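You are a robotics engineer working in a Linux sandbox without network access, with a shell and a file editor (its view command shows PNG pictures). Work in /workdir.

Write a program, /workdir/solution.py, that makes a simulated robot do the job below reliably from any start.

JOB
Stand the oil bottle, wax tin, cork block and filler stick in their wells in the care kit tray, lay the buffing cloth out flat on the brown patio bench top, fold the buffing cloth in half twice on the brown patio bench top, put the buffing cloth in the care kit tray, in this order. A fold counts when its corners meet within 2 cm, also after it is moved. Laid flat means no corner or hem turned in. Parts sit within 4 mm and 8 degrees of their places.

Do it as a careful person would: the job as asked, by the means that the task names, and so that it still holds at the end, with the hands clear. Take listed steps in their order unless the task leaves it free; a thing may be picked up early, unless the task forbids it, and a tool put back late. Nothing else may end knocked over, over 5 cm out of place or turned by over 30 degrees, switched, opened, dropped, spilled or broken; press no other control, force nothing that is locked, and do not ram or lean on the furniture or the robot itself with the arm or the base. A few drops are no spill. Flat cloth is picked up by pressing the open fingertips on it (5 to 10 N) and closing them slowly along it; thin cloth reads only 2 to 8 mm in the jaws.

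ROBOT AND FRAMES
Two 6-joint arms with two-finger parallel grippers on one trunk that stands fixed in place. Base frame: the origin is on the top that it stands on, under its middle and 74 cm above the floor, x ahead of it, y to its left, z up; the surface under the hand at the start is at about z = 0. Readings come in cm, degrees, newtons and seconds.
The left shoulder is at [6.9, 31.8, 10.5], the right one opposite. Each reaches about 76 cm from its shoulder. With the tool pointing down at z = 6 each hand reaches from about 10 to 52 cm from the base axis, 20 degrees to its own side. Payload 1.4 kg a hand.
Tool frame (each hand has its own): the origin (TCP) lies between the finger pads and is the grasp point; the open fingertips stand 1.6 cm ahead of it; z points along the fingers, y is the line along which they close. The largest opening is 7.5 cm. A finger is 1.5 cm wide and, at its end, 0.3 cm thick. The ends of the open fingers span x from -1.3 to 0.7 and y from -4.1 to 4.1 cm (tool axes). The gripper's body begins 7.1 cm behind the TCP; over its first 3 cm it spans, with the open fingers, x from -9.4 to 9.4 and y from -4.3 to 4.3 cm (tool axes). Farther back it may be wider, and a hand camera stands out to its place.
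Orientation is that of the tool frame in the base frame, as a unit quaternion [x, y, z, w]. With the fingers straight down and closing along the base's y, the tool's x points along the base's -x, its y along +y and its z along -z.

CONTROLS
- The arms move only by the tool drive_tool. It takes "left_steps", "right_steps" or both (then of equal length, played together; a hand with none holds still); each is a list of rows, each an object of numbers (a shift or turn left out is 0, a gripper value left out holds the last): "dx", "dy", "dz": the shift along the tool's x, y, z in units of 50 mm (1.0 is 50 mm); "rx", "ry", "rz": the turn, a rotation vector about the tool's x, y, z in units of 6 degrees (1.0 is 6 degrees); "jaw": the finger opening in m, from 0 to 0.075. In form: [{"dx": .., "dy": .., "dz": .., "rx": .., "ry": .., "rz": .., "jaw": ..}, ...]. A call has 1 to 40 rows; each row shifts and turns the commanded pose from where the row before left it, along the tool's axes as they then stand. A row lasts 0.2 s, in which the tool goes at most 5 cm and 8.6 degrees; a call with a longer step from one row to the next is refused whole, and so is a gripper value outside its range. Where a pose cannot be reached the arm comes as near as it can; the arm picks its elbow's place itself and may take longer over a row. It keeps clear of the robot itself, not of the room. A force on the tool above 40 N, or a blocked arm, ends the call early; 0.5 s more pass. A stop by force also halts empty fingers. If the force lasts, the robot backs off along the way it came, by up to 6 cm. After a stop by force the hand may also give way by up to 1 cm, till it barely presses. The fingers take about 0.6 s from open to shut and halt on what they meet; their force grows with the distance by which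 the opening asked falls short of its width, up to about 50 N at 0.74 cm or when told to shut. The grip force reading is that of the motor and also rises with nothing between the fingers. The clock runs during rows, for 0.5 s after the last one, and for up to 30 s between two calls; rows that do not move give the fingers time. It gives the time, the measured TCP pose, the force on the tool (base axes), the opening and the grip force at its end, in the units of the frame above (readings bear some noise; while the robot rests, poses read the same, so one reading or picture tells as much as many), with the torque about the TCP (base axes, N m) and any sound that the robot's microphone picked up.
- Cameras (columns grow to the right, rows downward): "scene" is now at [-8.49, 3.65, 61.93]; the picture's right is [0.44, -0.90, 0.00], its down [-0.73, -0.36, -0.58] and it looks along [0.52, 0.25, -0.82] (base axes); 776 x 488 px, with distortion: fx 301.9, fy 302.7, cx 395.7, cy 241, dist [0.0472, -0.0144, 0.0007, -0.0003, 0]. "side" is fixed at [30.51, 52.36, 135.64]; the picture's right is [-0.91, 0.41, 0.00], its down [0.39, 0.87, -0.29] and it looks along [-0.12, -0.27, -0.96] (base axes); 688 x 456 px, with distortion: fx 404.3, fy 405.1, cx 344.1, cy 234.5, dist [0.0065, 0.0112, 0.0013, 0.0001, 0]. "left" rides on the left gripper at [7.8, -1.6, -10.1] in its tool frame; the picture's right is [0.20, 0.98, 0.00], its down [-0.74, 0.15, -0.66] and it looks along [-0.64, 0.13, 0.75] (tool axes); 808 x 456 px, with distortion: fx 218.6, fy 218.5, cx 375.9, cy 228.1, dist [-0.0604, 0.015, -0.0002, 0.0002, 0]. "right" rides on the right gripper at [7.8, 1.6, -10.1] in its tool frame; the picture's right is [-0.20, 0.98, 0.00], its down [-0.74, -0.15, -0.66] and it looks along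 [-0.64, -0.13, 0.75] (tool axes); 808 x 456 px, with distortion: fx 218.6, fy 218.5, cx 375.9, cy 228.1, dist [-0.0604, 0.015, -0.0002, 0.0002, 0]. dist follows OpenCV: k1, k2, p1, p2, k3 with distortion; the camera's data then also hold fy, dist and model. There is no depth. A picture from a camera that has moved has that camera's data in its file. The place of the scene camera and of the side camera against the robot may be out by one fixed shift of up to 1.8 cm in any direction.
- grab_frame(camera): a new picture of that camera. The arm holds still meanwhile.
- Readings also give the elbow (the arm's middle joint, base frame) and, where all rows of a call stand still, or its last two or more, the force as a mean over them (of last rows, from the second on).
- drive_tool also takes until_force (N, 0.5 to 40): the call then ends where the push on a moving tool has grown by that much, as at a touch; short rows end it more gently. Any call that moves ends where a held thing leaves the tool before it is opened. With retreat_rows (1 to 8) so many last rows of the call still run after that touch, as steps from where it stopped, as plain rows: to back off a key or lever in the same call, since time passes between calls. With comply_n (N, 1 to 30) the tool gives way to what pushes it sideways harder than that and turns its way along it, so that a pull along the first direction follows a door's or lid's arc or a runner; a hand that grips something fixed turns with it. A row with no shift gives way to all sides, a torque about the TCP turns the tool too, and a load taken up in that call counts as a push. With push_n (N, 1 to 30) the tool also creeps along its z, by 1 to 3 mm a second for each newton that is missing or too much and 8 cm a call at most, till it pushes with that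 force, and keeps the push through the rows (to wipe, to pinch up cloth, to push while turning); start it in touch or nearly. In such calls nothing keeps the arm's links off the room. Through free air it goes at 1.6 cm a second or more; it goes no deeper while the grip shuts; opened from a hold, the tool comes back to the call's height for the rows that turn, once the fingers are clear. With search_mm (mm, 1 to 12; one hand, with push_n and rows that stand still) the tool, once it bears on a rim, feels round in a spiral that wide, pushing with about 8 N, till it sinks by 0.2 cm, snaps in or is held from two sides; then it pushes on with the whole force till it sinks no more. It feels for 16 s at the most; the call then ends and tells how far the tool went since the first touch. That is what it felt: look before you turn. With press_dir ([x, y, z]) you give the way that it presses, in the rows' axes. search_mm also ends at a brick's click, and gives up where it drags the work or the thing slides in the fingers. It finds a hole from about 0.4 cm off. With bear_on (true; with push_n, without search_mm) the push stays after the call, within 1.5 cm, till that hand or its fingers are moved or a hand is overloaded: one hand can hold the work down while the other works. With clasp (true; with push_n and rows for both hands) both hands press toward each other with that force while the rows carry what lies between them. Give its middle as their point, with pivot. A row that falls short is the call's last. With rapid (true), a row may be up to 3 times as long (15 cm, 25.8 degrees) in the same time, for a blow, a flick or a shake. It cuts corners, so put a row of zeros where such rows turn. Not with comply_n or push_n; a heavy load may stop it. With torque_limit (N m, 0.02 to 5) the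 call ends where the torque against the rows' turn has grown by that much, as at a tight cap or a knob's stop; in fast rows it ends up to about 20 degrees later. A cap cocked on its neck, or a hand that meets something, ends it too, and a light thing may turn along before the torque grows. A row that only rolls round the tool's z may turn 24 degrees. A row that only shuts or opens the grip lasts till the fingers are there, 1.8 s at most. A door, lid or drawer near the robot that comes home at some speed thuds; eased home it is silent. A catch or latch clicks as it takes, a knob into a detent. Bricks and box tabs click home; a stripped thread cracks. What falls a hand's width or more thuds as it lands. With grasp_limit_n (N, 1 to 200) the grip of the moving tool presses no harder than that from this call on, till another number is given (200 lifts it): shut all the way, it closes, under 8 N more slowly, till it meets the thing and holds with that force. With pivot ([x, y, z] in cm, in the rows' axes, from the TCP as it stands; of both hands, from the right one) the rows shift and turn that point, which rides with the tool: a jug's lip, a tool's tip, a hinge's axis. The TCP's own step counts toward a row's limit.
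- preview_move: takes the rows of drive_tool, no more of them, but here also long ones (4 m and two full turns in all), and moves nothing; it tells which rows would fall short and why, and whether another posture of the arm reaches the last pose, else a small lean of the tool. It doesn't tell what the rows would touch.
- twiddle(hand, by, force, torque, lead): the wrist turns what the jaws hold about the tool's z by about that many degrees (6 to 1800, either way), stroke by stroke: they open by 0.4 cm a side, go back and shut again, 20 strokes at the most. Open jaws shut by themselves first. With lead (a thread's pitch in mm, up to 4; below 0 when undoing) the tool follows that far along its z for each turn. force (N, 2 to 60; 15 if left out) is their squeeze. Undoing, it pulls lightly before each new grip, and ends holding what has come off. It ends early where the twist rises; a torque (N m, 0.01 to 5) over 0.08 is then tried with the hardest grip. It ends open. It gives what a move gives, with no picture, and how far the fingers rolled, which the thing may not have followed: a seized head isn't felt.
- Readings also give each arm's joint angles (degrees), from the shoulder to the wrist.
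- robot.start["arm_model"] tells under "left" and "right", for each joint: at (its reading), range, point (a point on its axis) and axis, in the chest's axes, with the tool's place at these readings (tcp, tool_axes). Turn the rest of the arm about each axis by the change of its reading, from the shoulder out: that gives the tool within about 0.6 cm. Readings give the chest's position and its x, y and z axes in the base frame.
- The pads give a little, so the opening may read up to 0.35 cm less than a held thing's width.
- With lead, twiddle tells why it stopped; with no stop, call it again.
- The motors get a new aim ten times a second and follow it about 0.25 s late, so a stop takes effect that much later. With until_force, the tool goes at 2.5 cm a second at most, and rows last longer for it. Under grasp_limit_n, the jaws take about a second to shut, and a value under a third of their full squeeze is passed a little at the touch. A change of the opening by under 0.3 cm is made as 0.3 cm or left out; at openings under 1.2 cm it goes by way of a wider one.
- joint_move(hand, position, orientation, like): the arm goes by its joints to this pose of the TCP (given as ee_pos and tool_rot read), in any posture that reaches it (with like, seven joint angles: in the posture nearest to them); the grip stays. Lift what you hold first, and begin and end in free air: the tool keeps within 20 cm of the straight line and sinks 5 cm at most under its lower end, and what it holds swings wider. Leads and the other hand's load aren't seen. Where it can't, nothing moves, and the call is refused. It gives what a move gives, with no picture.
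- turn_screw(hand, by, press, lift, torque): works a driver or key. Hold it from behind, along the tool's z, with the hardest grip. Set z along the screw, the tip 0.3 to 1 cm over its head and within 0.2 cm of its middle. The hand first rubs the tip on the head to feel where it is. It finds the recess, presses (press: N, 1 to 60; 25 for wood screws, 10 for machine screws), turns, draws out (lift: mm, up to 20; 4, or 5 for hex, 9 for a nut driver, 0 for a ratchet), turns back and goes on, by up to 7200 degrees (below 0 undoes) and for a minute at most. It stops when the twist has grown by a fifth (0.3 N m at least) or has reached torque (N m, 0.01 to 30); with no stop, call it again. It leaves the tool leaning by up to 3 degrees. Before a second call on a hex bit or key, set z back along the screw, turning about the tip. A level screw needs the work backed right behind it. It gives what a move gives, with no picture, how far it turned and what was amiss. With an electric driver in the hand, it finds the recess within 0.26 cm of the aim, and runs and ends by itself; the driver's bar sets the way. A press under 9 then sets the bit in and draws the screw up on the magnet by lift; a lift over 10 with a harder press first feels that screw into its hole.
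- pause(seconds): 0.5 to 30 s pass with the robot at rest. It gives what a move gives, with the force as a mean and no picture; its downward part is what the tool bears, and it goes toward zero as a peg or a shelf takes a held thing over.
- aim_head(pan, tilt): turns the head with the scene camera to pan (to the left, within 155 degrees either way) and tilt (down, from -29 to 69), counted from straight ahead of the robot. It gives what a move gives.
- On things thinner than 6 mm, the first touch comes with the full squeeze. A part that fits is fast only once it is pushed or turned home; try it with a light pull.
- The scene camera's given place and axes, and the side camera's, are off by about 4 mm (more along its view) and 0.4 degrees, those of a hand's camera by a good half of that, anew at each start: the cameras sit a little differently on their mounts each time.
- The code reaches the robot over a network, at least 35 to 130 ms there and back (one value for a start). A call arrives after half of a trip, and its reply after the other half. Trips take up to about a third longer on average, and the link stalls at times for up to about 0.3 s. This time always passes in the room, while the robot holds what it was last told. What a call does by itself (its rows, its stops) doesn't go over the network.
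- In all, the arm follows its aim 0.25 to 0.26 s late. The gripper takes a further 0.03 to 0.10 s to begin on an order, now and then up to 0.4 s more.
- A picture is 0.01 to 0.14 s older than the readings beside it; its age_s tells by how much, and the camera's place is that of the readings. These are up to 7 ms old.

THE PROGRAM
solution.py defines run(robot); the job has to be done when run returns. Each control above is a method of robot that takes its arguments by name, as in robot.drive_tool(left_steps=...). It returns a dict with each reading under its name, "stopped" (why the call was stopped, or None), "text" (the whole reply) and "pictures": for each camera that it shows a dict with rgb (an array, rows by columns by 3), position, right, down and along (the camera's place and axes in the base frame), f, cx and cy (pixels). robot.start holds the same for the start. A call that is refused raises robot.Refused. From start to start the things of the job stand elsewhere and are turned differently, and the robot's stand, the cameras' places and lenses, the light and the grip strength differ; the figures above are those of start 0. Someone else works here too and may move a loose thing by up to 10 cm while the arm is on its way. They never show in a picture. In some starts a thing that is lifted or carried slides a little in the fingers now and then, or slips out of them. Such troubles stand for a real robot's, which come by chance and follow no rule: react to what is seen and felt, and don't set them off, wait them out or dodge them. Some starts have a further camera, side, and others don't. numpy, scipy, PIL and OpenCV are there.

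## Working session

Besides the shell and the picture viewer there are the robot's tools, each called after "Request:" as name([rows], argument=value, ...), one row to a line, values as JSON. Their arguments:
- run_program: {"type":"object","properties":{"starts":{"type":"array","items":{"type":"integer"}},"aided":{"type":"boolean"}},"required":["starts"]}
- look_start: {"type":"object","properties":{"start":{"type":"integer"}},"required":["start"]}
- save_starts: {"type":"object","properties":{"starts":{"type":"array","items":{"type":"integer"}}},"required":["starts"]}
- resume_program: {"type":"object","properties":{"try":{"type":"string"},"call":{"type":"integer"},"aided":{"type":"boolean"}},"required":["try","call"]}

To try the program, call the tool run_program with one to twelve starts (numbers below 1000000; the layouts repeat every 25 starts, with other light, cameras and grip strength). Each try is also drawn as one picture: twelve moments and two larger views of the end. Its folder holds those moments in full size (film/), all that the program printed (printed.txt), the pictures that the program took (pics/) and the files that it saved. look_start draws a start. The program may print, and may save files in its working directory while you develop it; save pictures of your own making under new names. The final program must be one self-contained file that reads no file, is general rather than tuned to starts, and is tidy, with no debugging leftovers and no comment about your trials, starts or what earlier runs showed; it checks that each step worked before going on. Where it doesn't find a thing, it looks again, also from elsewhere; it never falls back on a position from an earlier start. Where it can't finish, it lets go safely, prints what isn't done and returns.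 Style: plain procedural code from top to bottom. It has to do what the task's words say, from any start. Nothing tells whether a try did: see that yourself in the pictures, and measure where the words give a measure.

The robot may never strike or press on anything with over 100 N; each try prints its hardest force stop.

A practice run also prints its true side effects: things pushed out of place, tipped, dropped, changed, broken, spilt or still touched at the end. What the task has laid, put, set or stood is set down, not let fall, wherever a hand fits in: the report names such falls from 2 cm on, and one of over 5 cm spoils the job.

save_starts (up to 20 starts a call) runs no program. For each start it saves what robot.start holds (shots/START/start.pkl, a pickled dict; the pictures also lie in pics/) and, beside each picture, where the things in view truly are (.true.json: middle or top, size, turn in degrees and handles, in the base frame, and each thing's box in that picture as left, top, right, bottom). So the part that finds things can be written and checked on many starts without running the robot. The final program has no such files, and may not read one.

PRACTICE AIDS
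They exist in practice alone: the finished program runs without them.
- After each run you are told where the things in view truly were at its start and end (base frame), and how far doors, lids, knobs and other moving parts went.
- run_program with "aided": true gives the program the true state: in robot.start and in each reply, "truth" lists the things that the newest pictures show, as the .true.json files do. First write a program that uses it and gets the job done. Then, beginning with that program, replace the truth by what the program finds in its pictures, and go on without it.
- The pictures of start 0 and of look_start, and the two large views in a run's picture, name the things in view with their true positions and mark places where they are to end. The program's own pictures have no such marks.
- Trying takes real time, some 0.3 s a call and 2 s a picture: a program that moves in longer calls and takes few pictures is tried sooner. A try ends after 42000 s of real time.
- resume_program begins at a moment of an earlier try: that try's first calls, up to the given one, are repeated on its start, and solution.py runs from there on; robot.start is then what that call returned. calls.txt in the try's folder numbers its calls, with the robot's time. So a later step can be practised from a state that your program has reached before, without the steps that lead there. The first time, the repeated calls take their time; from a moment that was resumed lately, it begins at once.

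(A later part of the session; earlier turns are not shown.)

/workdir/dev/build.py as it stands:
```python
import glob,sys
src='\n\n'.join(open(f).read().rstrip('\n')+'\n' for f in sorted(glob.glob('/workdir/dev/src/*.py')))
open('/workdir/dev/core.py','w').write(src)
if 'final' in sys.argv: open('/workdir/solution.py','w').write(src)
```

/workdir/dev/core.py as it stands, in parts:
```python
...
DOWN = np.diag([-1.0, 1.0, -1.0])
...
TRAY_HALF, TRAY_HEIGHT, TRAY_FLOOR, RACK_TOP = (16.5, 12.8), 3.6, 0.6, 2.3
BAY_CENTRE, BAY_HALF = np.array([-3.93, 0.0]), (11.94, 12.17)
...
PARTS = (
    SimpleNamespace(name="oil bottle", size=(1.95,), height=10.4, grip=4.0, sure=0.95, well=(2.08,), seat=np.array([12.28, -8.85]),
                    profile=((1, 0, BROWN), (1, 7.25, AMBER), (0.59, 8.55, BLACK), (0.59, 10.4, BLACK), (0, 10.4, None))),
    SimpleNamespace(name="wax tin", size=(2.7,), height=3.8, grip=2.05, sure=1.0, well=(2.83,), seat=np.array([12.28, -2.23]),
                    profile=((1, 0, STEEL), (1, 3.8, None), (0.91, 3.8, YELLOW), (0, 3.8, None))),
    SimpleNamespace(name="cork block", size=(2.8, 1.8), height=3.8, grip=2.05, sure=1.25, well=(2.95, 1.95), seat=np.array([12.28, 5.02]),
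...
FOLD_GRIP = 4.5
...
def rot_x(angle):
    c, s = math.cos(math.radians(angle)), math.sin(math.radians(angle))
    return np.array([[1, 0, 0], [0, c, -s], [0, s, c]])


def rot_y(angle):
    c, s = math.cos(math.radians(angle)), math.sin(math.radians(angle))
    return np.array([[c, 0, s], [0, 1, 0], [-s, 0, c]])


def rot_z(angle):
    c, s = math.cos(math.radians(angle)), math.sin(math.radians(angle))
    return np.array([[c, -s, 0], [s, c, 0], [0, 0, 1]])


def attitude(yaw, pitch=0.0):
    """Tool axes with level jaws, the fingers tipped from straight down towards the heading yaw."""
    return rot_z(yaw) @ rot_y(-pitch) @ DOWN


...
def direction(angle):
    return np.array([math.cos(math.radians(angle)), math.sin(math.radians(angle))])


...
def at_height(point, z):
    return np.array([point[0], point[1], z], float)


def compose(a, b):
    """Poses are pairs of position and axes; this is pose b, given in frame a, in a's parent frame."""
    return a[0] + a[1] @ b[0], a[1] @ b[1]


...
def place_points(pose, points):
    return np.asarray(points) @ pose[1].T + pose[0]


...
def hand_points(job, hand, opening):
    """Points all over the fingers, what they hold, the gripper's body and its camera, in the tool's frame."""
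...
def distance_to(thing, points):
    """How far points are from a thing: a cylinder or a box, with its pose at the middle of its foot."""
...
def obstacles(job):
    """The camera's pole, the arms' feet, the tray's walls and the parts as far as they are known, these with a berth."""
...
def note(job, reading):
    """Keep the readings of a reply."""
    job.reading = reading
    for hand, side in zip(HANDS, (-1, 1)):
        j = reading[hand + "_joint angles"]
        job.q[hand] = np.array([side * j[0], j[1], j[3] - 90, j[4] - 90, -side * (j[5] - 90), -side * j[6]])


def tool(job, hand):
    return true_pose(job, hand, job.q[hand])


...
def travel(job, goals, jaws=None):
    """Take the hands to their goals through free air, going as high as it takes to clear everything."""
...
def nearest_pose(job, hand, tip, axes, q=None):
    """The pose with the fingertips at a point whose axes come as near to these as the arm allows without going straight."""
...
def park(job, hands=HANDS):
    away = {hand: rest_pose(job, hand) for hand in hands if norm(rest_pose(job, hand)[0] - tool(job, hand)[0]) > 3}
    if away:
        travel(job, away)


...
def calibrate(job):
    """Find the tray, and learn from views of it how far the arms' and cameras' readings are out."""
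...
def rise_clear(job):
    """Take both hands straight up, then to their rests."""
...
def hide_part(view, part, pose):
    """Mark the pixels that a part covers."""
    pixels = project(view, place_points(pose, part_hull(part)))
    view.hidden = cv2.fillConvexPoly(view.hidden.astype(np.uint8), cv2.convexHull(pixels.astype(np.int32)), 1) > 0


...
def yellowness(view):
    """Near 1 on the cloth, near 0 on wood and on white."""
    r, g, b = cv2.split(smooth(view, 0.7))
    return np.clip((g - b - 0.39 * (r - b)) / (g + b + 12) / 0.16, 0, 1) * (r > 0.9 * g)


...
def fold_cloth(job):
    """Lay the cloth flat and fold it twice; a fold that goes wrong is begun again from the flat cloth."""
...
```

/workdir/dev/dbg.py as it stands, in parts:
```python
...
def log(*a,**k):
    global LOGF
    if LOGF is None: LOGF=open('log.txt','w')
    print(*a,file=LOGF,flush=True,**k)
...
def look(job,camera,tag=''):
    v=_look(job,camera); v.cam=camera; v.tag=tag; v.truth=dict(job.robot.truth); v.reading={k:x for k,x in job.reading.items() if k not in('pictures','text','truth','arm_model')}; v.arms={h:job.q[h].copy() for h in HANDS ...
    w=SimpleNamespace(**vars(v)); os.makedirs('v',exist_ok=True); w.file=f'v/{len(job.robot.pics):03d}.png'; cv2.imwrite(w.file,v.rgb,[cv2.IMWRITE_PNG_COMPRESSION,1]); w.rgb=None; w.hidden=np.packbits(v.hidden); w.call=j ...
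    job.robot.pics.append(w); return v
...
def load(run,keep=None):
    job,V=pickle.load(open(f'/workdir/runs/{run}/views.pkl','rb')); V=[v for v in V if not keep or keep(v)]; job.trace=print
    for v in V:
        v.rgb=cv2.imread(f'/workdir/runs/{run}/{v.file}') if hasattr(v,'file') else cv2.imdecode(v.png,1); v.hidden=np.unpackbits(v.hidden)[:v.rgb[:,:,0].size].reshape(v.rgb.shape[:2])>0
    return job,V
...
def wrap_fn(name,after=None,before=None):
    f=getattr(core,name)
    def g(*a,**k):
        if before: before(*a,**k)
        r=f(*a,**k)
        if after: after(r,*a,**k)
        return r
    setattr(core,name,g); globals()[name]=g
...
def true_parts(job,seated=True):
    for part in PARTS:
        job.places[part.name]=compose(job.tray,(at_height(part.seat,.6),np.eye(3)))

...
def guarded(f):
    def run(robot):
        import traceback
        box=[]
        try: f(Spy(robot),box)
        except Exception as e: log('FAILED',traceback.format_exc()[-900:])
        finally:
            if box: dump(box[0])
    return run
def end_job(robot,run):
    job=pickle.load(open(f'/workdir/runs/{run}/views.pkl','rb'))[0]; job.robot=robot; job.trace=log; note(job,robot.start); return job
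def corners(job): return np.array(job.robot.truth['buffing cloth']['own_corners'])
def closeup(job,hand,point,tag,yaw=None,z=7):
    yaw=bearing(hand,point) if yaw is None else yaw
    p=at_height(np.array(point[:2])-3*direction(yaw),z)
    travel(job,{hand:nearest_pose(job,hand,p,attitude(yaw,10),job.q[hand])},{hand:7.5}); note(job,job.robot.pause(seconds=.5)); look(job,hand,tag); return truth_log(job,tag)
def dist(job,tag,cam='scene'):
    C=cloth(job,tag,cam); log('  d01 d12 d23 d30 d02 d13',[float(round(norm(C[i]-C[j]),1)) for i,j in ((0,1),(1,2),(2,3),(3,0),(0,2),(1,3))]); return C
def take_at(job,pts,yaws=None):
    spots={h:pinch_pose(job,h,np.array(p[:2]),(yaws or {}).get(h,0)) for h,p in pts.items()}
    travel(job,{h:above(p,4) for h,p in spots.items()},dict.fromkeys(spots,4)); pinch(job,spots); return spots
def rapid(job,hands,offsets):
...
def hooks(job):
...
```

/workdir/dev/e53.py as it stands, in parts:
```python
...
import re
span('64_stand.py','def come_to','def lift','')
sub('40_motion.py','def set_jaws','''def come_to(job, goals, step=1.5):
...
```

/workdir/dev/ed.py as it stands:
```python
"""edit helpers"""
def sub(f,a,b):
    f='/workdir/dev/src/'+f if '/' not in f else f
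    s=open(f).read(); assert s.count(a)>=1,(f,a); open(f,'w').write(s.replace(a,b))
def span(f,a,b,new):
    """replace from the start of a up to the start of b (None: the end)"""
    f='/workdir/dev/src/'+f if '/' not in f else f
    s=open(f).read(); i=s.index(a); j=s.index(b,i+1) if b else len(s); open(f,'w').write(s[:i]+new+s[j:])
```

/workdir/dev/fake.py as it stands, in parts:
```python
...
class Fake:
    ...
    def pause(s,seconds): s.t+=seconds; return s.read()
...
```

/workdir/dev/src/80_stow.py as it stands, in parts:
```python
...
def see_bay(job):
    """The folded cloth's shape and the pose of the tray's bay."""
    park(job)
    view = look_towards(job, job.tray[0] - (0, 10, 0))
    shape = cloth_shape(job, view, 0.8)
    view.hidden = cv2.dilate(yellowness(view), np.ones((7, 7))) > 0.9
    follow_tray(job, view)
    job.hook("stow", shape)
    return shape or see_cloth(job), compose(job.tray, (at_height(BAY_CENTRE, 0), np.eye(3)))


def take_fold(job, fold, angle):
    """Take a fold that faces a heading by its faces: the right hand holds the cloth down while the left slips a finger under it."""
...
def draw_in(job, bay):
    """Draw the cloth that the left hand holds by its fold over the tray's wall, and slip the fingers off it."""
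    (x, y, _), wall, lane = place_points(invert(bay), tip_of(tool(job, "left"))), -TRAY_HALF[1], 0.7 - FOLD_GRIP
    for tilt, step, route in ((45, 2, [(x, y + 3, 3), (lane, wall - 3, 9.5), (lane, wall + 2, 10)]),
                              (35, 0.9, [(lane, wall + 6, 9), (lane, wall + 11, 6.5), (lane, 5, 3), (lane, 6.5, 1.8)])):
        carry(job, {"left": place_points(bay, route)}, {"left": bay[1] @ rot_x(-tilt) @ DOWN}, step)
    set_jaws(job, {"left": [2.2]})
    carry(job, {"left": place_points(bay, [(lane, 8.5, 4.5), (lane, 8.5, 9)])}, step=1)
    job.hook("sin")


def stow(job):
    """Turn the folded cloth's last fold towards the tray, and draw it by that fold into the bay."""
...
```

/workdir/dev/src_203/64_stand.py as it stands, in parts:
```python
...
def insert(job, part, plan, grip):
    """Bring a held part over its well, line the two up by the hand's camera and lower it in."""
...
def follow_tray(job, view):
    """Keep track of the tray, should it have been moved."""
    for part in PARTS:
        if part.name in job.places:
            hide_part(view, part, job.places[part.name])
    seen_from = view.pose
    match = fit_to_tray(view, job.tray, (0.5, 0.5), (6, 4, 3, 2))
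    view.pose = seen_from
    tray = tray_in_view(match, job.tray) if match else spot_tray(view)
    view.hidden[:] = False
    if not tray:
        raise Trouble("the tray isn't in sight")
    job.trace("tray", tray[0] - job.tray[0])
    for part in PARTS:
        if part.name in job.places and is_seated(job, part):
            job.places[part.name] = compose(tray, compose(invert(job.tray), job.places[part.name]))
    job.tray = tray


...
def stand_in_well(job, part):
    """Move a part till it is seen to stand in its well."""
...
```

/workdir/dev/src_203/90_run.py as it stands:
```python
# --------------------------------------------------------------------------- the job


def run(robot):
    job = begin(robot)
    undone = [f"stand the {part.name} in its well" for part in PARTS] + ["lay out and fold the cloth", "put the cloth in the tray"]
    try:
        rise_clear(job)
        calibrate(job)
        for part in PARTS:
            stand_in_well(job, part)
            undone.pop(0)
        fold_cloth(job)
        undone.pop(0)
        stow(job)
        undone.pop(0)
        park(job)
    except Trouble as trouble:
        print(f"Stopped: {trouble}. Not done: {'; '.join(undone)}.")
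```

```bash
cd /workdir/dev; cat > t150.py <<'E'
from fake import *
import dbg; dbg.log=lambda *a,**k:None
core.find_corner=lambda job,hand,g,o:at_height(g,0)
for tray,yaw in (((27.5,12),0),((27.,12),0),((32.5,22),0)):
    job=pickle.load(open('../runs/195_start130/job_70.pkl','rb')); job.trace=lambda *a,**k:None; job.hook=lambda *a:None; F=Fake(job); job.tray=(np.array([*tray,0.]),rot_z(yaw)); true_parts(job); job.edge=tray[0]+30; job.berth=-5
    def see(tag): R=np.vstack(F.rows); F.rows=[]; print(tray,tag,'gap,clL,clR',R[:,6:9].min(0).round(1),'at',R[R[:,7].argmin(),:3].round(),R[R[:,8].argmin(),3:6].round(),'tilt',R[:,9:].max(0).round())
    bay=compose(job.tray,(at_height(BAY_CENTRE,0),np.eye(3))); ready=np.array([max(bay[0][0], 26.5), min(bay[0][1] - 30, -15.5)]); park(job); take_fold(job,ready,90); see('take'); draw_in(job,bay); see('in')
    P=place_points(tool(job,'left'),hand_points(job,'left',2.2)); print([round(distance_to(t,P).min(),1) for t in obstacles(job)])
    park(job); see('park')
E
python3 t150.py; python3 - <<'E'
from ed import *
sub('80_stow.py','-TRAY_HALF[1], 0.7 - FOLD_GRIP','-TRAY_HALF[1], max(0.7 - FOLD_GRIP, 21.3 - bay[0][0])')
E
python3 build.py; python3 t150.py
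```

```text
(27.5, 12) take gap,clL,clR [-1.   0.8  3.2] at [ 22. -18.   2.] [ 22. -25.   0.] tilt [62. 30.]
(27.5, 12) in gap,clL,clR [13.4 -0.6 13.9] at [20. 21.  5.] [ 17. -59.  23.] tilt [60. 30.]
[np.float64(24.3), np.float64(22.3), np.float64(1.3), np.float64(43.7), np.float64(9.0), np.float64(10.7), np.float64(16.0), np.float64(20.3), np.float64(5.1), np.float64(18.3), np.float64(16.8), np.float64(12.8), np.float64(10.7)]
(27.5, 12) park gap,clL,clR [45.8  2.5 13.9] at [20. 21. 10.] [ 17. -59.  23.] tilt [34. 30.]
(27.0, 12) take gap,clL,clR [-1.   0.8  3.2] at [ 22. -18.   2.] [ 22. -25.   0.] tilt [62. 30.]
(27.0, 12) in gap,clL,clR [13.4 -0.8 13.9] at [19. 21.  5.] [ 17. -59.  23.] tilt [60. 30.]
[np.float64(24.2), np.float64(21.9), np.float64(1.5), np.float64(43.6), np.float64(9.0), np.float64(10.5), np.float64(15.7), np.float64(20.2), np.float64(5.1), np.float64(17.9), np.float64(16.5), np.float64(12.5), np.float64(10.5)]
(27.0, 12) park gap,clL,clR [45.8  2.6 13.9] at [19. 21. 10.] [ 17. -59.  23.] tilt [34. 30.]
(32.5, 22) take gap,clL,clR [-1.2  0.8  3.5] at [ 24. -15.   2.] [ 24. -22.   0.] tilt [62. 30.]
(32.5, 22) in gap,clL,clR [16.5  1.2 13.9] at [25. 29.  2.] [ 17. -59.  23.] tilt [60. 30.]
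[np.float64(34.4), np.float64(32.3), np.float64(3.4), np.float64(54.7), np.float64(8.9), np.float64(12.5), np.float64(17.8), np.float64(20.5), np.float64(5.2), np.float64(20.2), np.float64(18.5), np.float64(14.7), np.float64(12.6)]
(32.5, 22) park gap,clL,clR [47.7  3.6 13.9] at [25. 31.  9.] [ 17. -59.  23.] tilt [34. 30.]
(27.5, 12) take gap,clL,clR [-1.   0.8  3.2] at [ 22. -18.   2.] [ 22. -25.   0.] tilt [62. 30.]
(27.5, 12) in gap,clL,clR [13.4 -0.1 13.9] at [21. 21.  5.] [ 17. -59.  23.] tilt [60. 30.]
[np.float64(24.5), np.float64(22.8), np.float64(0.8), np.float64(44.1), np.float64(10.3), np.float64(10.9), np.float64(15.6), np.float64(20.4), np.float64(5.2), np.float64(18.5), np.float64(17.0), np.float64(13.0), np.float64(10.5)]
(27.5, 12) park gap,clL,clR [45.9  2.  13.9] at [21. 21. 10.] [ 17. -59.  23.] tilt [34. 30.]
(27.0, 12) take gap,clL,clR [-1.   0.8  3.2] at [ 22. -18.   2.] [ 22. -25.   0.] tilt [62. 30.]
(27.0, 12) in gap,clL,clR [13.4 -0.1 13.9] at [21. 21.  5.] [ 17. -59.  23.] tilt [60. 30.]
[np.float64(24.5), np.float64(22.8), np.float64(0.8), np.float64(44.1), np.float64(10.7), np.float64(10.7), np.float64(15.2), np.float64(20.4), np.float64(5.2), np.float64(18.3), np.float64(16.7), np.float64(12.8), np.float64(10.2)]
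(27.0, 12) park gap,clL,clR [45.9  2.  13.9] at [21. 21. 10.] [ 17. -59.  23.] tilt [34. 30.]
(32.5, 22) take gap,clL,clR [-1.2  0.8  3.5] at [ 24. -15.   2.] [ 24. -22.   0.] tilt [62. 30.]
(32.5, 22) in gap,clL,clR [16.5  1.2 13.9] at [25. 29.  2.] [ 17. -59.  23.] tilt [60. 30.]
[np.float64(34.4), np.float64(32.3), np.float64(3.4), np.float64(54.7), np.float64(8.9), np.float64(12.5), np.float64(17.8), np.float64(20.5), np.float64(5.2), np.float64(20.2), np.float64(18.5), np.float64(14.7), np.float64(12.6)]
(32.5, 22) park gap,clL,clR [47.7  3.6 13.9] at [25. 31.  9.] [ 17. -59.  23.] tilt [34. 30.]
```

```bash
cd /workdir/dev; python3 - <<'E'
from ed import *
sub('80_stow.py','max(0.7 - FOLD_GRIP, 21.3 - bay[0][0])','0.7 - FOLD_GRIP')
sub('80_stow.py','''    for tilt, step, route in ((45''','''    # Near its own foot the hand leans away from that.
    lean = rot_y(np.clip(4 * (28 - bay[0][0]), 0, 20))
    for tilt, step, route in ((45''')
sub('80_stow.py','bay[1] @ rot_x(-tilt) @ DOWN','bay[1] @ rot_x(-tilt) @ lean @ DOWN')
E
python3 build.py; python3 t150.py | grep -v np.fl
```

```text
(27.5, 12) take gap,clL,clR [-1.   0.8  3.2] at [ 22. -18.   2.] [ 22. -25.   0.] tilt [62. 30.]
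(27.5, 12) in gap,clL,clR [13.5  0.4 13.9] at [20. 18.  2.] [ 17. -59.  23.] tilt [60. 30.]
(27.5, 12) park gap,clL,clR [46.3  2.4 13.9] at [20. 21.  9.] [ 17. -59.  23.] tilt [38. 30.]
(27.0, 12) take gap,clL,clR [-1.   0.8  3.2] at [ 22. -18.   2.] [ 22. -25.   0.] tilt [62. 30.]
(27.0, 12) in gap,clL,clR [13.5  0.  13.9] at [19. 18.  2.] [ 17. -59.  23.] tilt [60. 30.]
(27.0, 12) park gap,clL,clR [46.3  2.5 13.9] at [20. 21.  9.] [ 17. -59.  23.] tilt [38. 30.]
(32.5, 22) take gap,clL,clR [-1.2  0.8  3.5] at [ 24. -15.   2.] [ 24. -22.   0.] tilt [62. 30.]
(32.5, 22) in gap,clL,clR [16.5  1.2 13.9] at [25. 29.  2.] [ 17. -59.  23.] tilt [60. 30.]
(32.5, 22) park gap,clL,clR [47.7  3.6 13.9] at [25. 31.  9.] [ 17. -59.  23.] tilt [34. 30.]
```

```bash
cd /workdir/dev; python3 - <<'E'
from ed import *
sub('80_stow.py','(lane, 5, 3), (lane, 6.5, 1.8)','(lane, 4.5, 3), (lane, 6, 1.8)')
sub('80_stow.py','(lane, 8.5, 4.5), (lane, 8.5, 9)','(lane, 8, 4.5), (lane, 8, 9)')
span('90_run.py','def run',None,'''def run(robot):
    job = begin(robot)
    standing = [f"stand the {part.name} in its well" for part in PARTS]
    undone = standing + ["lay out and fold the cloth", "put the cloth in the tray"]
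    try:
        rise_clear(job)
        calibrate(job)
        for part in PARTS:
            stand_in_well(job, part)
            undone.pop(0)
        fold_cloth(job)
        undone.pop(0)
        stow(job)
        undone, job.on_cloth = standing, False
        for part in PARTS:
            stand_in_well(job, part)
            undone.pop(0)
    except Trouble as trouble:
        print(f"Stopped: {trouble}. Not done: {'; '.join(undone)}.")
''')
sub('64_stand.py','''            hide_part(view, part, job.places[part.name])
    seen_from = view.pose''','''            hide_part(view, part, job.places[part.name])
    view.hidden |= cv2.dilate(yellowness(view), np.ones((7, 7))) > 0.9
    seen_from = view.pose''')
sub('80_stow.py','''    view.hidden = cv2.dilate(yellowness(view), np.ones((7, 7))) > 0.9
''','')
E
python3 build.py
cat > x_all.py <<'E'
import sys; sys.path.insert(0,'/workdir/dev')
from dbg import *
def peek(job,name,views):
    p=corners(job).mean(0)
    for k,(yaw,pitch,back,z) in enumerate(views):
        try:
            travel(job,{'right':nearest_pose(job,'right',at_height(p[:2]-back*direction(yaw),z),attitude(yaw,pitch),job.q['right'])},{'right':7.5}); note(job,job.robot.pause(seconds=.5)); look(job,'right',f'{name}{k}')
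        except Trouble as t: log('peek',t)
    park(job)
@guarded
def run(robot,box):
    B=core.begin
    def begin(r): job=B(r); box.append(job); hooks(job); return job
    core.begin=begin; core.print=log
    S=core.stand_in_well
    def stand(job,part): S(job,part); log('DONE',part.name,job.reading['time'],robot.calls)
    core.stand_in_well=stand
    wrap_fn('fold_again',lambda r,job,shape:peek(job,'pk',[(75,0,-2,2.5),(10,20,-1,2.5)]))
    wrap_fn('take_fold',before=lambda job,*a:peek(job,'pt',[(45,0,-3,2.5)]))
    core.run(robot); log('END',box[0].reading['time'],robot.calls)
    peek(box[0],'pb',[(55,0,-3,3.5)])
E
cp x_all.py ../solution.py; rm -rf src_207; cp -r src src_207
```

```text
(no output)
```

Request:
run_program(starts=[185,186,187,188,189,190,191,192,193,194,195,196], aided=true)

```text
start 185: the program ran to its end; ended at 1503 s after 662 calls; force stops 0; side effects: none; picture: runs/207_start185/film.png
truly, at the start (base frame, cm): worktop oil bottle middle [50.5, 35.7, 5.2], turned 106.0 degrees; wax tin middle [56.0, -1.6, 1.9], turned 92.0 degrees; cork block middle [55.9, 16.3, 1.9], turned -67.0 degrees; filler stick middle [42.9, -7.3, 3.4], turned -99.0 degrees; buffing cloth middle [4.4, 58.5, 1.7], its own corners [[16.8, 63.7, 0.2], [4.3, 64.1, 0.1], [-8.8, 61.3, 0.0], [1.4, 50.6, 0.1]], 25% lying open; brown patio bench top top [27.0, -15.0, 0.0], turned -90.0 degrees; care kit tray top [28.6, 17.0, 0.6], turned -90.0 degrees; care kit tray middle [32.5, 17.0, 1.8], turned 90.0 degrees
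truly, at the end (base frame, cm): worktop oil bottle middle [44.7, 8.3, 5.8], turned 47.0 degrees; wax tin middle [44.5, 14.6, 2.5], turned -121.0 degrees; cork block middle [44.7, 22.0, 2.5], turned -90.0 degrees; filler stick middle [44.7, 26.9, 4.0], turned -64.0 degrees; buffing cloth middle [34.8, -19.5, 0.3], its own corners [[21.1, -35.5, 0.1], [49.5, -37.4, 0.1], [54.2, -3.9, 0.2], [19.1, -1.2, 0.1]], 88% lying open; brown patio bench top top [27.0, -15.0, 0.0], turned -90.0 degrees; care kit tray top [28.5, 17.0, 0.6], turned -90.0 degrees; care kit carton middle [4.5, -61.0, 5.5], turned 96.0 degrees

start 186: the program ran to its end; ended at 1101 s after 538 calls; force stops 0; side effects: none; picture: runs/207_start186/film.png
truly, at the start (base frame, cm): worktop oil bottle middle [55.0, 28.2, 5.2], turned 93.0 degrees; wax tin middle [56.5, 5.5, 1.9], turned 107.0 degrees; cork block middle [54.4, 16.1, 1.9], turned -52.0 degrees; filler stick middle [42.1, -14.8, 3.4], turned 15.0 degrees; buffing cloth middle [14.3, 58.5, 2.0], its own corners [[25.8, 61.0, 0.5], [13.6, 63.1, 0.1], [2.3, 62.5, 0.1], [9.6, 49.5, 0.1]], 21% lying open; brown patio bench top top [27.0, -20.0, 0.0], turned -90.0 degrees; care kit tray top [28.6, 12.0, 0.6], turned -90.0 degrees; care kit tray middle [32.5, 12.0, 1.8], turned 90.0 degrees
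truly, at the end (base frame, cm): worktop oil bottle middle [44.6, 3.3, 5.8], turned 56.0 degrees; wax tin middle [44.9, 9.6, 2.5], turned 130.0 degrees; cork block middle [44.7, 17.0, 2.5], turned 89.0 degrees; filler stick middle [44.7, 21.9, 4.0], turned 14.0 degrees; buffing cloth middle [27.2, 11.0, 1.3], its own corners [[18.3, 2.0, 0.8], [17.5, 5.1, 1.0], [17.7, 4.5, 0.7], [19.0, 4.7, 1.0]], 25% lying open; brown patio bench top top [27.0, -20.0, 0.0], turned -90.0 degrees; care kit tray top [28.5, 12.0, 0.6], turned -90.0 degrees; care kit carton middle [4.5, -66.0, 5.5], turned 96.0 degrees

start 187: the program ran to its end; ended at 1525 s after 673 calls; force stops 0; side effects: none; picture: runs/207_start187/film.png
truly, at the start (base frame, cm): worktop oil bottle middle [54.3, 3.3, 5.2], turned -174.0 degrees; wax tin middle [45.8, -11.7, 1.9], turned -175.0 degrees; cork block middle [49.3, 11.5, 1.9], turned -15.0 degrees; filler stick middle [39.9, -10.2, 3.4], turned -111.0 degrees; buffing cloth middle [0.2, 52.2, 2.1], its own corners [[12.3, 54.7, 0.1], [0.3, 57.3, 0.1], [-11.4, 57.5, 0.1], [-6.1, 43.8, 0.2]], 21% lying open; brown patio bench top top [22.0, -20.0, 0.0], turned -90.0 degrees; care kit tray top [23.6, 12.0, 0.6], turned -90.0 degrees; care kit tray middle [27.5, 12.0, 1.8], turned 90.0 degrees
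truly, at the end (base frame, cm): worktop oil bottle middle [39.8, 3.1, 5.8], turned 167.0 degrees; wax tin middle [39.5, 9.9, 2.5], turned -114.0 degrees; cork block middle [39.8, 16.9, 3.3], turned 90.0 degrees; filler stick middle [39.6, 21.9, 4.0], turned -86.0 degrees; buffing cloth middle [44.6, -7.3, 0.2], its own corners [[59.4, -13.7, -9.0], [50.2, -12.5, 0.1], [20.8, -2.7, 0.1], [54.7, -8.6, 0.1]], 32% lying open; brown patio bench top top [22.0, -20.0, 0.0], turned -90.0 degrees; care kit tray top [23.6, 12.0, 0.6], turned -90.0 degrees; care kit carton middle [-0.5, -66.0, 5.5], turned 96.0 degrees

start 188: the program ran to its end; ended at 1150 s after 557 calls; force stops 0; side effects: none; picture: runs/207_start188/film.png
truly, at the start (base frame, cm): worktop oil bottle middle [55.0, 20.6, 5.2], turned 121.0 degrees; wax tin middle [57.1, 2.3, 1.9], turned 141.0 degrees; cork block middle [47.6, -9.1, 1.9], turned 57.0 degrees; filler stick middle [42.6, 36.3, 3.4], turned 29.0 degrees; buffing cloth middle [14.4, 60.8, 2.2], its own corners [[27.1, 65.3, 0.2], [14.0, 65.6, 0.1], [1.5, 63.8, 0.2], [10.2, 53.0, 0.1]], 20% lying open; brown patio bench top top [27.0, -15.0, 0.0], turned -90.0 degrees; care kit tray top [28.6, 17.0, 0.6], turned -90.0 degrees; care kit tray middle [32.5, 17.0, 1.8], turned 90.0 degrees
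truly, at the end (base frame, cm): worktop oil bottle middle [44.8, 8.2, 5.8], turned 96.0 degrees; wax tin middle [44.7, 14.6, 2.5], turned -112.0 degrees; cork block middle [44.8, 22.1, 2.5], turned 90.0 degrees; filler stick middle [44.6, 26.8, 4.0], turned 16.0 degrees; buffing cloth middle [28.3, 15.8, 1.1], its own corners [[19.7, 8.1, 0.7], [19.7, 8.5, 0.9], [18.7, 8.6, 1.1], [19.0, 8.5, 1.2]], 26% lying open; brown patio bench top top [27.0, -15.0, 0.0], turned -90.0 degrees; care kit tray top [28.6, 17.0, 0.6], turned -90.0 degrees; care kit carton middle [4.5, -61.0, 5.5], turned 96.0 degrees

start 189: the program ran to its end; ended at 928 s after 457 calls; force stops 0; side effects: none; picture: runs/207_start189/film.png
truly, at the start (base frame, cm): worktop oil bottle middle [55.1, 39.3, 5.2], turned -79.0 degrees; wax tin middle [50.0, -11.7, 1.9], turned -146.0 degrees; cork block middle [53.9, 28.9, 1.9], turned 158.0 degrees; filler stick middle [54.1, 21.7, 3.4], turned -180.0 degrees; buffing cloth middle [3.9, 57.7, 2.0], its own corners [[17.3, 60.3, 0.1], [4.2, 62.1, 0.1], [-8.4, 63.5, 0.1], [0.4, 49.6, 0.1]], 21% lying open; brown patio bench top top [27.0, -15.0, 0.0], turned -90.0 degrees; care kit tray top [28.6, 17.0, 0.6], turned -90.0 degrees
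truly, at the end (base frame, cm): worktop oil bottle middle [44.7, 8.3, 5.8], turned -126.0 degrees; wax tin middle [44.5, 14.6, 2.5], turned -31.0 degrees; cork block middle [44.6, 22.0, 2.5], turned 90.0 degrees; filler stick middle [44.7, 26.7, 4.0], turned -180.0 degrees; buffing cloth middle [28.3, 16.1, 1.0], its own corners [[19.4, 7.8, 1.0], [19.7, 8.1, 1.2], [19.5, 8.2, 0.7], [19.5, 8.3, 0.8]], 26% lying open; brown patio bench top top [27.0, -15.0, 0.0], turned -90.0 degrees; care kit tray top [28.5, 17.0, 0.6], turned -90.0 degrees; care kit carton middle [4.5, -61.0, 5.5], turned 96.0 degrees

start 190: the program ran to its end; ended at 915 s after 459 calls; force stops 0; side effects: none; picture: runs/207_start190/film.png
truly, at the start (base frame, cm): worktop oil bottle middle [53.3, 17.5, 5.2], turned 167.0 degrees; wax tin middle [60.2, 29.5, 1.9], turned -121.0 degrees; cork block middle [54.7, -10.0, 1.9], turned 130.0 degrees; filler stick middle [46.7, -6.7, 3.4], turned -79.0 degrees; buffing cloth middle [8.0, 64.9, 1.9], its own corners [[20.4, 67.6, 0.6], [8.2, 70.4, 0.1], [-4.0, 70.7, 0.1], [2.9, 55.6, 0.1]], 23% lying open; brown patio bench top top [27.0, -15.0, 0.0], turned -90.0 degrees; care kit tray top [28.6, 17.0, 0.6], turned -90.0 degrees; care kit tray middle [32.5, 17.0, 1.8], turned 90.0 degrees
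truly, at the end (base frame, cm): worktop oil bottle middle [44.6, 8.3, 5.8], turned 143.0 degrees; wax tin middle [44.6, 14.9, 2.5], turned -169.0 degrees; cork block middle [44.6, 22.1, 2.5], turned -91.0 degrees; filler stick middle [44.6, 26.9, 4.0], turned -57.0 degrees; buffing cloth middle [28.3, 15.7, 1.2], its own corners [[18.5, 10.3, 1.2], [19.4, 7.0, 0.7], [19.5, 9.2, 0.9], [18.7, 9.8, 0.8]], 26% lying open; brown patio bench top top [27.0, -15.0, 0.0], turned -90.0 degrees; care kit tray top [28.5, 17.0, 0.6], turned -90.0 degrees; care kit carton middle [4.5, -61.0, 5.5], turned 96.0 degrees

start 191: the program ran to its end; ended at 942 s after 497 calls; force stops 0; side effects: none; picture: runs/207_start191/film.png
truly, at the start (base frame, cm): worktop oil bottle middle [56.7, 10.5, 5.2], turned -87.0 degrees; wax tin middle [54.4, -0.2, 1.9], turned -94.0 degrees; cork block middle [39.0, 37.7, 1.9], turned 78.0 degrees; filler stick middle [52.5, 29.7, 3.4], turned -128.0 degrees; buffing cloth middle [7.5, 63.5, 2.1], its own corners [[19.2, 67.2, 0.1], [7.0, 69.5, 0.1], [-3.2, 69.6, 0.3], [3.3, 54.6, 0.2]], 23% lying open; brown patio bench top top [27.0, -15.0, 0.0], turned -90.0 degrees; care kit tray top [28.6, 17.0, 0.6], turned -90.0 degrees; care kit tray middle [32.5, 17.0, 1.8], turned 90.0 degrees
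truly, at the end (base frame, cm): worktop oil bottle middle [44.6, 8.3, 5.8], turned -111.0 degrees; wax tin middle [44.6, 14.6, 2.5], turned 13.0 degrees; cork block middle [44.8, 22.1, 2.5], turned 90.0 degrees; filler stick middle [44.6, 26.9, 4.0], turned -139.0 degrees; buffing cloth middle [27.9, 16.6, 1.0], its own corners [[17.7, 10.1, 1.5], [20.2, 8.2, 0.7], [20.1, 8.0, 0.9], [18.4, 8.8, 0.8]], 28% lying open; brown patio bench top top [27.0, -15.0, 0.0], turned -90.0 degrees; care kit tray top [28.5, 17.0, 0.6], turned -90.0 degrees; care kit carton middle [4.5, -61.0, 5.5], turned 96.0 degrees

start 192: the program ran to its end; ended at 1118 s after 550 calls; force stops 0; side effects: none; picture: runs/207_start192/film.png
truly, at the start (base frame, cm): worktop oil bottle middle [53.0, 7.0, 5.2], turned 17.0 degrees; wax tin middle [49.4, -9.6, 1.9], turned -6.0 degrees; cork block middle [55.1, 34.9, 1.9], turned -23.0 degrees; filler stick middle [55.4, 12.6, 3.4], turned -171.0 degrees; buffing cloth middle [13.7, 58.0, 1.8], its own corners [[26.6, 61.2, 0.2], [13.4, 62.3, 0.1], [-0.1, 62.5, 0.1], [9.2, 49.5, 0.1]], 25% lying open; brown patio bench top top [27.0, -15.0, 0.0], turned -90.0 degrees; care kit tray top [28.6, 17.0, 0.6], turned -90.0 degrees; care kit tray middle [32.5, 17.0, 1.8], turned 90.0 degrees
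truly, at the end (base frame, cm): worktop oil bottle middle [44.6, 8.1, 5.8], turned -8.0 degrees; wax tin middle [44.5, 14.7, 2.5], turned 140.0 degrees; cork block middle [44.6, 22.1, 2.5], turned -90.0 degrees; filler stick middle [44.6, 26.8, 4.0], turned -171.0 degrees; buffing cloth middle [27.1, 15.4, 1.2], its own corners [[17.7, 7.0, 0.8], [17.7, 9.6, 0.9], [17.2, 9.4, 1.1], [17.2, 11.1, 2.1]], 27% lying open; brown patio bench top top [27.0, -15.0, 0.0], turned -90.0 degrees; care kit tray top [28.5, 17.0, 0.6], turned -90.0 degrees; care kit carton middle [4.5, -61.0, 5.5], turned 96.0 degrees

start 193: the program ran to its end; ended at 1545 s after 735 calls; force stops 0; side effects: none; picture: runs/207_start193/film.png
truly, at the start (base frame, cm): worktop oil bottle middle [46.6, 41.5, 5.2], turned -126.0 degrees; wax tin middle [55.8, -4.1, 1.9], turned 173.0 degrees; cork block middle [55.3, 19.3, 1.9], turned 88.0 degrees; filler stick middle [54.3, 26.3, 3.4], turned -56.0 degrees; buffing cloth middle [11.4, 66.7, 2.1], its own corners [[24.1, 68.9, 0.2], [11.5, 72.3, 0.1], [2.1, 74.6, 0.1], [5.4, 58.4, 0.1]], 21% lying open; brown patio bench top top [27.0, -10.0, 0.0], turned -90.0 degrees; care kit tray top [28.6, 22.0, 0.6], turned -90.0 degrees; care kit tray middle [32.5, 22.0, 1.8], turned 90.0 degrees; care kit carton middle [4.5, -56.0, 5.5], turned 96.0 degrees
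truly, at the end (base frame, cm): worktop oil bottle middle [44.7, 13.3, 5.8], turned 173.0 degrees; wax tin middle [44.6, 19.7, 2.5], turned 150.0 degrees; cork block middle [44.6, 27.0, 2.5], turned 89.0 degrees; filler stick middle [44.8, 31.9, 4.0], turned -56.0 degrees; buffing cloth middle [27.5, -14.7, 0.4], its own corners [[31.1, -4.2, 0.6], [36.9, -15.6, 0.2], [23.0, -38.8, 0.8], [46.0, -15.6, 1.0]], 56% lying open; brown patio bench top top [27.0, -10.0, 0.0], turned -90.0 degrees; care kit tray top [28.5, 22.0, 0.6], turned -90.0 degrees; care kit carton middle [4.5, -56.0, 5.5], turned 96.0 degrees; care kit tray middle [32.5, 22.0, 1.8], turned 90.0 degrees; unit leg carton middle [-10.5, -90.0, 8.0], turned 82.0 degrees

start 194: the program ran to its end; ended at 1539 s after 726 calls; force stops 0; side effects: none; picture: runs/207_start194/film.png
truly, at the start (base frame, cm): worktop oil bottle middle [45.1, 33.7, 5.2], turned -167.0 degrees; wax tin middle [54.1, -2.0, 1.9], turned 5.0 degrees; cork block middle [53.9, 11.1, 1.9], turned -116.0 degrees; filler stick middle [56.9, 19.7, 3.4], turned -114.0 degrees; buffing cloth middle [7.1, 63.3, 2.0], its own corners [[18.7, 68.1, 0.2], [5.1, 68.9, 0.1], [-4.9, 68.3, 0.1], [2.0, 54.2, 0.1]], 22% lying open; brown patio bench top top [27.0, -15.0, 0.0], turned -90.0 degrees; care kit tray top [28.6, 17.0, 0.6], turned -90.0 degrees; care kit tray middle [32.5, 17.0, 1.8], turned 90.0 degrees
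truly, at the end (base frame, cm): worktop oil bottle middle [44.7, 8.5, 5.8], turned 75.0 degrees; wax tin middle [44.6, 14.8, 2.5], turned -123.0 degrees; cork block middle [44.8, 22.2, 2.5], turned -90.0 degrees; filler stick middle [44.6, 27.0, 4.0], turned -113.0 degrees; buffing cloth middle [34.0, -18.8, 0.2], its own corners [[18.7, -33.8, 0.1], [48.7, -37.9, 0.1], [53.5, -3.5, 0.4], [20.2, -0.6, 0.1]], 91% lying open; brown patio bench top top [27.0, -15.0, 0.0], turned -90.0 degrees; care kit tray top [28.6, 17.0, 0.6], turned -89.0 degrees; care kit carton middle [4.5, -61.0, 5.5], turned 96.0 degrees

start 195: the program ran to its end; ended at 883 s after 458 calls; force stops 0; side effects: none; picture: runs/207_start195/film.png
truly, at the start (base frame, cm): worktop oil bottle middle [54.9, 27.0, 5.2], turned 121.0 degrees; wax tin middle [54.9, 17.5, 1.9], turned 81.0 degrees; cork block middle [48.0, -3.4, 1.9], turned -108.0 degrees; filler stick middle [48.5, 38.5, 3.4], turned -23.0 degrees; buffing cloth middle [6.5, 66.5, 2.2], its own corners [[18.7, 67.6, 0.4], [6.1, 70.8, 0.1], [-6.8, 70.0, 0.1], [5.2, 55.6, 0.1]], 20% lying open; brown patio bench top top [27.0, -10.0, 0.0], turned -90.0 degrees; care kit tray top [28.6, 22.0, 0.6], turned -90.0 degrees; care kit tray middle [32.5, 22.0, 1.8], turned 90.0 degrees; care kit carton middle [4.5, -56.0, 5.5], turned 96.0 degrees
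truly, at the end (base frame, cm): worktop oil bottle middle [44.6, 13.1, 5.8], turned 87.0 degrees; wax tin middle [44.9, 19.7, 2.5], turned 69.0 degrees; cork block middle [44.6, 27.1, 2.5], turned -90.0 degrees; filler stick middle [44.7, 31.8, 4.0], turned -83.0 degrees; buffing cloth middle [28.7, 20.9, 1.0], its own corners [[19.9, 13.2, 0.7], [19.9, 13.3, 0.9], [19.3, 13.0, 1.0], [19.8, 13.6, 1.2]], 26% lying open; brown patio bench top top [27.0, -10.0, 0.0], turned -90.0 degrees; care kit tray top [28.5, 22.0, 0.6], turned -90.0 degrees; care kit carton middle [4.5, -56.0, 5.5], turned 96.0 degrees; care kit tray middle [32.5, 22.0, 1.8], turned 90.0 degrees; unit leg carton middle [-10.5, -90.0, 8.0], turned 82.0 degrees

start 196: the program ran to its end; ended at 1212 s after 575 calls; force stops 0; side effects: none; picture: runs/207_start196/film.png
truly, at the start (base frame, cm): worktop oil bottle middle [52.4, 38.5, 5.2], turned -26.0 degrees; wax tin middle [58.3, 8.0, 1.9], turned -71.0 degrees; cork block middle [56.2, 18.0, 1.9], turned 177.0 degrees; filler stick middle [44.3, 40.6, 3.4], turned -152.0 degrees; buffing cloth middle [3.2, 60.0, 2.0], its own corners [[16.9, 63.7, 0.3], [3.6, 64.4, 0.1], [-10.0, 63.0, -1.0], [-1.7, 50.4, 0.1]], 24% lying open; brown patio bench top top [27.0, -15.0, 0.0], turned -90.0 degrees; care kit tray top [28.6, 17.0, 0.6], turned -90.0 degrees; care kit tray middle [32.5, 17.0, 1.8], turned 90.0 degrees
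truly, at the end (base frame, cm): worktop oil bottle middle [44.7, 8.2, 5.8], turned -77.0 degrees; wax tin middle [44.7, 14.7, 2.5], turned -58.0 degrees; cork block middle [44.6, 21.9, 2.5], turned -90.0 degrees; filler stick middle [44.7, 26.8, 4.0], turned -164.0 degrees; buffing cloth middle [28.7, 16.3, 1.0], its own corners [[20.5, 8.3, 1.0], [20.4, 8.3, 0.8], [19.0, 8.8, 1.2], [19.1, 8.8, 1.0]], 26% lying open; brown patio bench top top [27.0, -15.0, 0.0], turned -90.0 degrees; care kit tray top [28.6, 17.0, 0.6], turned -90.0 degrees; care kit carton middle [4.5, -61.0, 5.5], turned 96.0 degrees
```

```bash
cd /workdir/dev; python3 sum2.py 207; python3 f2.py 207 | cut -c1-200
```

```text
== 207_start185 parts@385.9 0.25 0.31 IN 0.54 OUT 0.79 IN 0.87 turned0.79 turned0.73 IN 0.89 turned0.88 turned0.79 IN 0.89 turned0.78 turned0.72 IN 0.86 turned0.81 turned0.71 IN 0.91(g0=0.6,s-0.0) turned0.78 turned0.73 IN 0.89 turned0.81 turned0.71 IN 0.88 turned0.79 turned0.75 IN 0.9 turned0.83 turned0.71 IN 0.92(g0=0.7,s-0.1) turned0.8 turned0.73 IN 0.88     if name=='flat' and job.reading['time']>LIMIT[0]: log(s); raise KeyError('time') KeyError: 'time'
== 207_start186 !<left hand out of reach, approached as far as the> !<the wax tin isn't where it was> parts@365.2 0.21 0.33 OUT 0.36 IN 0.86 turned0.76 turned0.73 IN 0.85 turned0.86 turned0.83 IN 0.98(g0=1.0,s-0.2) FOLD[400]0.6/0.7 FOLD[408]0.6/0.7 FOLD[469]0.9 STOW[478]0.9 STOW[486]1.0 STOW[494]1.0 STOW[502]1.1 STOW[529]3.2 parts@1082.1
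== 207_start187 parts@385.9 0.21 0.27 OUT 0.36 IN 0.9 turned0.78 turned0.76 IN 0.91(g2=1.5,s-2.2) turned0.89 turned0.89 IN 0.96(g3=1.2,s1.0) turned0.9 turned0.93(g2=3.5,s-0.7) IN 0.98(g0=1.1,s0.2) moved0.99(g2=1.1,s0.0) FOLD[465]0.4/0.7 FOLD[473]0.6/1.4 !<the fold has come out askew> 0.49 IN 0.7 0.29 IN 0.76 OUT 0.9 IN 0.97(g2=1.7,s-1.9) turned0.91(g2=1.6,s-2.2) turned0.91(g2=2.9,s-2.4) IN 0.95(g1=2.6,s1.7) turned0.9 turned0.9 IN 0.32     if name=='flat' and job.reading['time']>LIMIT[0]: log(s); raise KeyError('time') KeyError: 'time'
== 207_start188 parts@295.7 0.2 0.25 IN 0.65 OUT 0.94(g2=1.6,s1.6) IN 0.96(g2=0.7,s1.6) turned0.92(g0=1.2,s1.1) turned0.88 IN 0.97(g1=2.7,s2.1) turned0.8 turned0.7 IN 0.95(g1=2.0,s2.7) turned0.94(g0=1.1,s-0.9) IN 0.98(g3=0.8,s0.5) 0.99(g3=0.8,s0.2) FOLD[419]0.4/0.9 FOLD[427]0.3/0.9 FOLD[488]1.1 STOW[497]1.1 STOW[505]1.1 STOW[513]0.8 STOW[521]0.8 STOW[548]1.2 parts@1129.0
== 207_start189 !<the fingers missed the cork block> parts@368.8 0.21 0.32 OUT 0.42 IN 0.98(g3=0.9,s0.2) FOLD[329]0.3/0.6 FOLD[337]0.3/0.6 FOLD[345]0.2/0.6 FOLD[406]1.0 STOW[415]1.0 STOW[423]0.7 STOW[448]0.5 parts@904.2
== 207_start190 parts@303.2 0.23 0.31 OUT 0.43 IN 0.97(g1=1.3,s1.3) turned0.8 turned0.77 IN 0.99(g0=0.5,s-0.3) FOLD[329]0.4/1.0 FOLD[337]0.3/1.0 FOLD[398]1.4 STOW[407]1.4 STOW[415]1.1 STOW[423]1.1 STOW[450]3.5 parts@893.3
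== 207_start191 parts@313.8 0.23 0.3 0.28 IN 0.45 OUT 0.93(g3=1.8,s-0.0) IN 0.96(g3=0.8,s0.6) 0.97(g3=0.9,s0.1) FOLD[367]0.4/0.4 FOLD[375]0.4/0.5 FOLD[436]1.9 STOW[445]1.9 STOW[453]3.8 STOW[461]3.8 STOW[488]3.2 parts@920.9
== 207_start192 !<the wax tin isn't where it was> parts@319.4 0.25 0.26 OUT 0.31 IN 0.74 OUT 0.92(g1=1.2,s-2.6) 0.94(g2=1.2,s-1.5) 0.96(g2=1.0,s-1.1) 0.96(g2=1.0,s-1.2) IN 0.99(g2=0.7,s-1.1) 0.99(g2=0.8,s-1.0) 0.99(g2=0.8,s-1.0) 0.99(g2=0.7,s-0.9) FOLD[412]0.9/0.9 FOLD[420]0.8/0.9 FOLD[481]1.7 STOW[490]1.7 STOW[498]1.8 STOW[506]1.8 STOW[514]2.2 STOW[541]4.3 parts@1096.7
== 207_start193 !<the wax tin isn't where it was> parts@261.7 0.21 0.26 OUT 0.4 IN 0.86 turned0.93(g0=2.5,s-2.4) IN 0.98(g0=1.4,s0.1) turned0.85 turned0.78 IN 0.98(g3=0.9,s0.8) 0.99(g3=1.0,s-0.1) FOLD[351]0.5/1.6 FOLD[359]0.7/1.5 FOLD[420]1.3/1.6 !<the fold has come out askew> 0.29 OUT 0.23 IN 0.34 OUT 0.31 IN 0.76 OUT 0.93(g3=3.2,s3.6) IN 0.91(g3=1.9,s1.0) turned0.87 turned0.85 IN 0.93(g2=3.4,s-1.3) turned0.9 turned0.87 IN 0.97(g3=2.2,s1.3) turned0.92(g2=3.8,s0.7) turned0.88 IN 0.37 IN 0.56     if name=='flat' and job.reading['time']>LIMIT[0]: log(s); raise KeyError('time') KeyError: 'time'
== 207_start194 !<the wax tin doesn't go into its well> !<the wax tin doesn't go into its well> parts@586.6 0.22 0.35 OUT 0.5 IN 0.86 turned0.78 turned0.78 IN 0.9 turned0.83 turned0.83 IN 0.89 turned0.84 turned0.81 IN 0.91(g1=1.7,s2.0) turned0.85 turned0.84 IN 0.92(g1=1.6,s-1.2) turned0.86 turned0.82 IN 0.87 turned0.83 turned0.82 IN 0.9 turned0.81 turned0.76 IN 0.93(g0=0.5,s1.2) turned0.83 turned0.82 IN 0.91(g2=1.2,s-1.2)     if name=='flat' and job.reading['time']>LIMIT[0]: log(s); raise KeyError('time') KeyError: 'time'
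== 207_start195 parts@244.7 0.2 0.25 OUT 0.28 IN 0.48 OUT 0.97(g2=0.8,s-1.2) 0.98(g0=0.8,s-0.8) 0.98(g0=0.7,s-0.5) FOLD[328]0.6/0.9 FOLD[336]0.5/1.0 FOLD[397]0.8 STOW[406]0.9 STOW[414]0.9 STOW[422]0.9 STOW[449]0.8 parts@859.5
== 207_start196 parts@353.2 0.24 0.29 OUT 0.36 IN 0.76 OUT 0.69 OUT 0.89 OUT 0.93(g3=3.6,s1.5) IN 0.95(g3=2.0,s-1.2) turned0.9 IN !<the right hand can't reach [ 16.6 -24.6  20. ]> 0.9 IN !<the right hand can't reach [ 16.6 -24.6  20. ]> 0.9 IN !<the right hand can't reach [ 16.6 -24.6  20. ]> 0.9 IN !<the right hand can't reach [ 16.6 -24.6  20. ]> 0.9 IN !<the right hand can't reach [ 16.6 -24.6  20. ]> 0.9 OUT 0.97(g0=1.3,s-0.4) FOLD[437]0.3/0.7 FOLD[445]0.3/0.7 FOLD[506]1.3 STOW[515]1.3 STOW[523]1.3 STOW[531]1.2 STOW[539]1.4 STOW[566]1.6 parts@1192.2
186 L x 37.8 tilt 12 cmd-true -0.40 off  0.00 tent  -0.8 res [-0.2 -0.4  0.6]        R x 38.1 tilt  0 cmd-true -0.25 off -0.10 tent  -0.2 res [-0.3  0.   0.5]
187 L x 32.2 tilt  8 cmd-true -0.70 off -0.30 tent  -0.5 res [-0.2 -0.1  0.3]        R x 31.8 tilt  0 cmd-true -0.80 off -0.50 tent   0.1 res [ 0.3 -0.3  0.5]
188 L x 38.0 tilt  0 cmd-true  0.65 off -0.20 tent   0.2 res [-0.3 -0.1  0.8]        R x 37.9 tilt  0 cmd-true  0.25 off -0.40 tent   0.4 res [-0.3  0.   0.2]
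189 L x 37.2 tilt  4 cmd-true  0.75 off -0.30 tent   0.0 res [-0.1 -0.4  0.4]        R x 38.3 tilt  0 cmd-true  0.95 off -0.60 tent   0.2 res [-0.1 -0.2  0.2]
190 L x 37.9 tilt  0 cmd-true  0.50 off -0.10 tent  -0.3 res [-0.2  0.3  0. ]        R x 37.9 tilt  0 cmd-true  1.10 off -0.60 tent   0.1 res [-0.4  0.2  0.9]
191 L x 37.4 tilt  4 cmd-true -0.05 off -0.20 tent   0.2 res [0.2 0.  0.3]           R x 34.6 tilt  0 cmd-true  0.35 off -0.30 tent   0.6 res [-0.2  0.3  0.2]
192 L x 34.9 tilt  4 cmd-true  0.30 off -0.40 tent   0.0 res [-0.1 -0.7  0.5]        R x 37.1 tilt  0 cmd-true -0.15 off -0.20 tent  -0.1 res [-0.1 -0.9  0.1]
193 L x 37.7 tilt  0 cmd-true  0.75 off -0.20 tent   0.1 res [-0.5  0.2  0.1]        R x 38.6 tilt  0 cmd-true  0.90 off -0.30 tent   0.3 res [-0.7  0.9  1.1]
195 L x 36.7 tilt  0 cmd-true  0.60 off -0.40 tent   0.1 res [ 0.  -0.7  0.6]        R x 36.4 tilt  0 cmd-true  0.25 off -0.10 tent   0.2 res [ 0.1 -0.6  0.2]
196 L x 36.3 tilt  4 cmd-true  0.65 off -0.30 tent   0.1 res [-0.3 -0.1  0.1]        R x 37.5 tilt  0 cmd-true  0.85 off -0.10 tent   0.0 res [-0.6  0.3  0.2]
```

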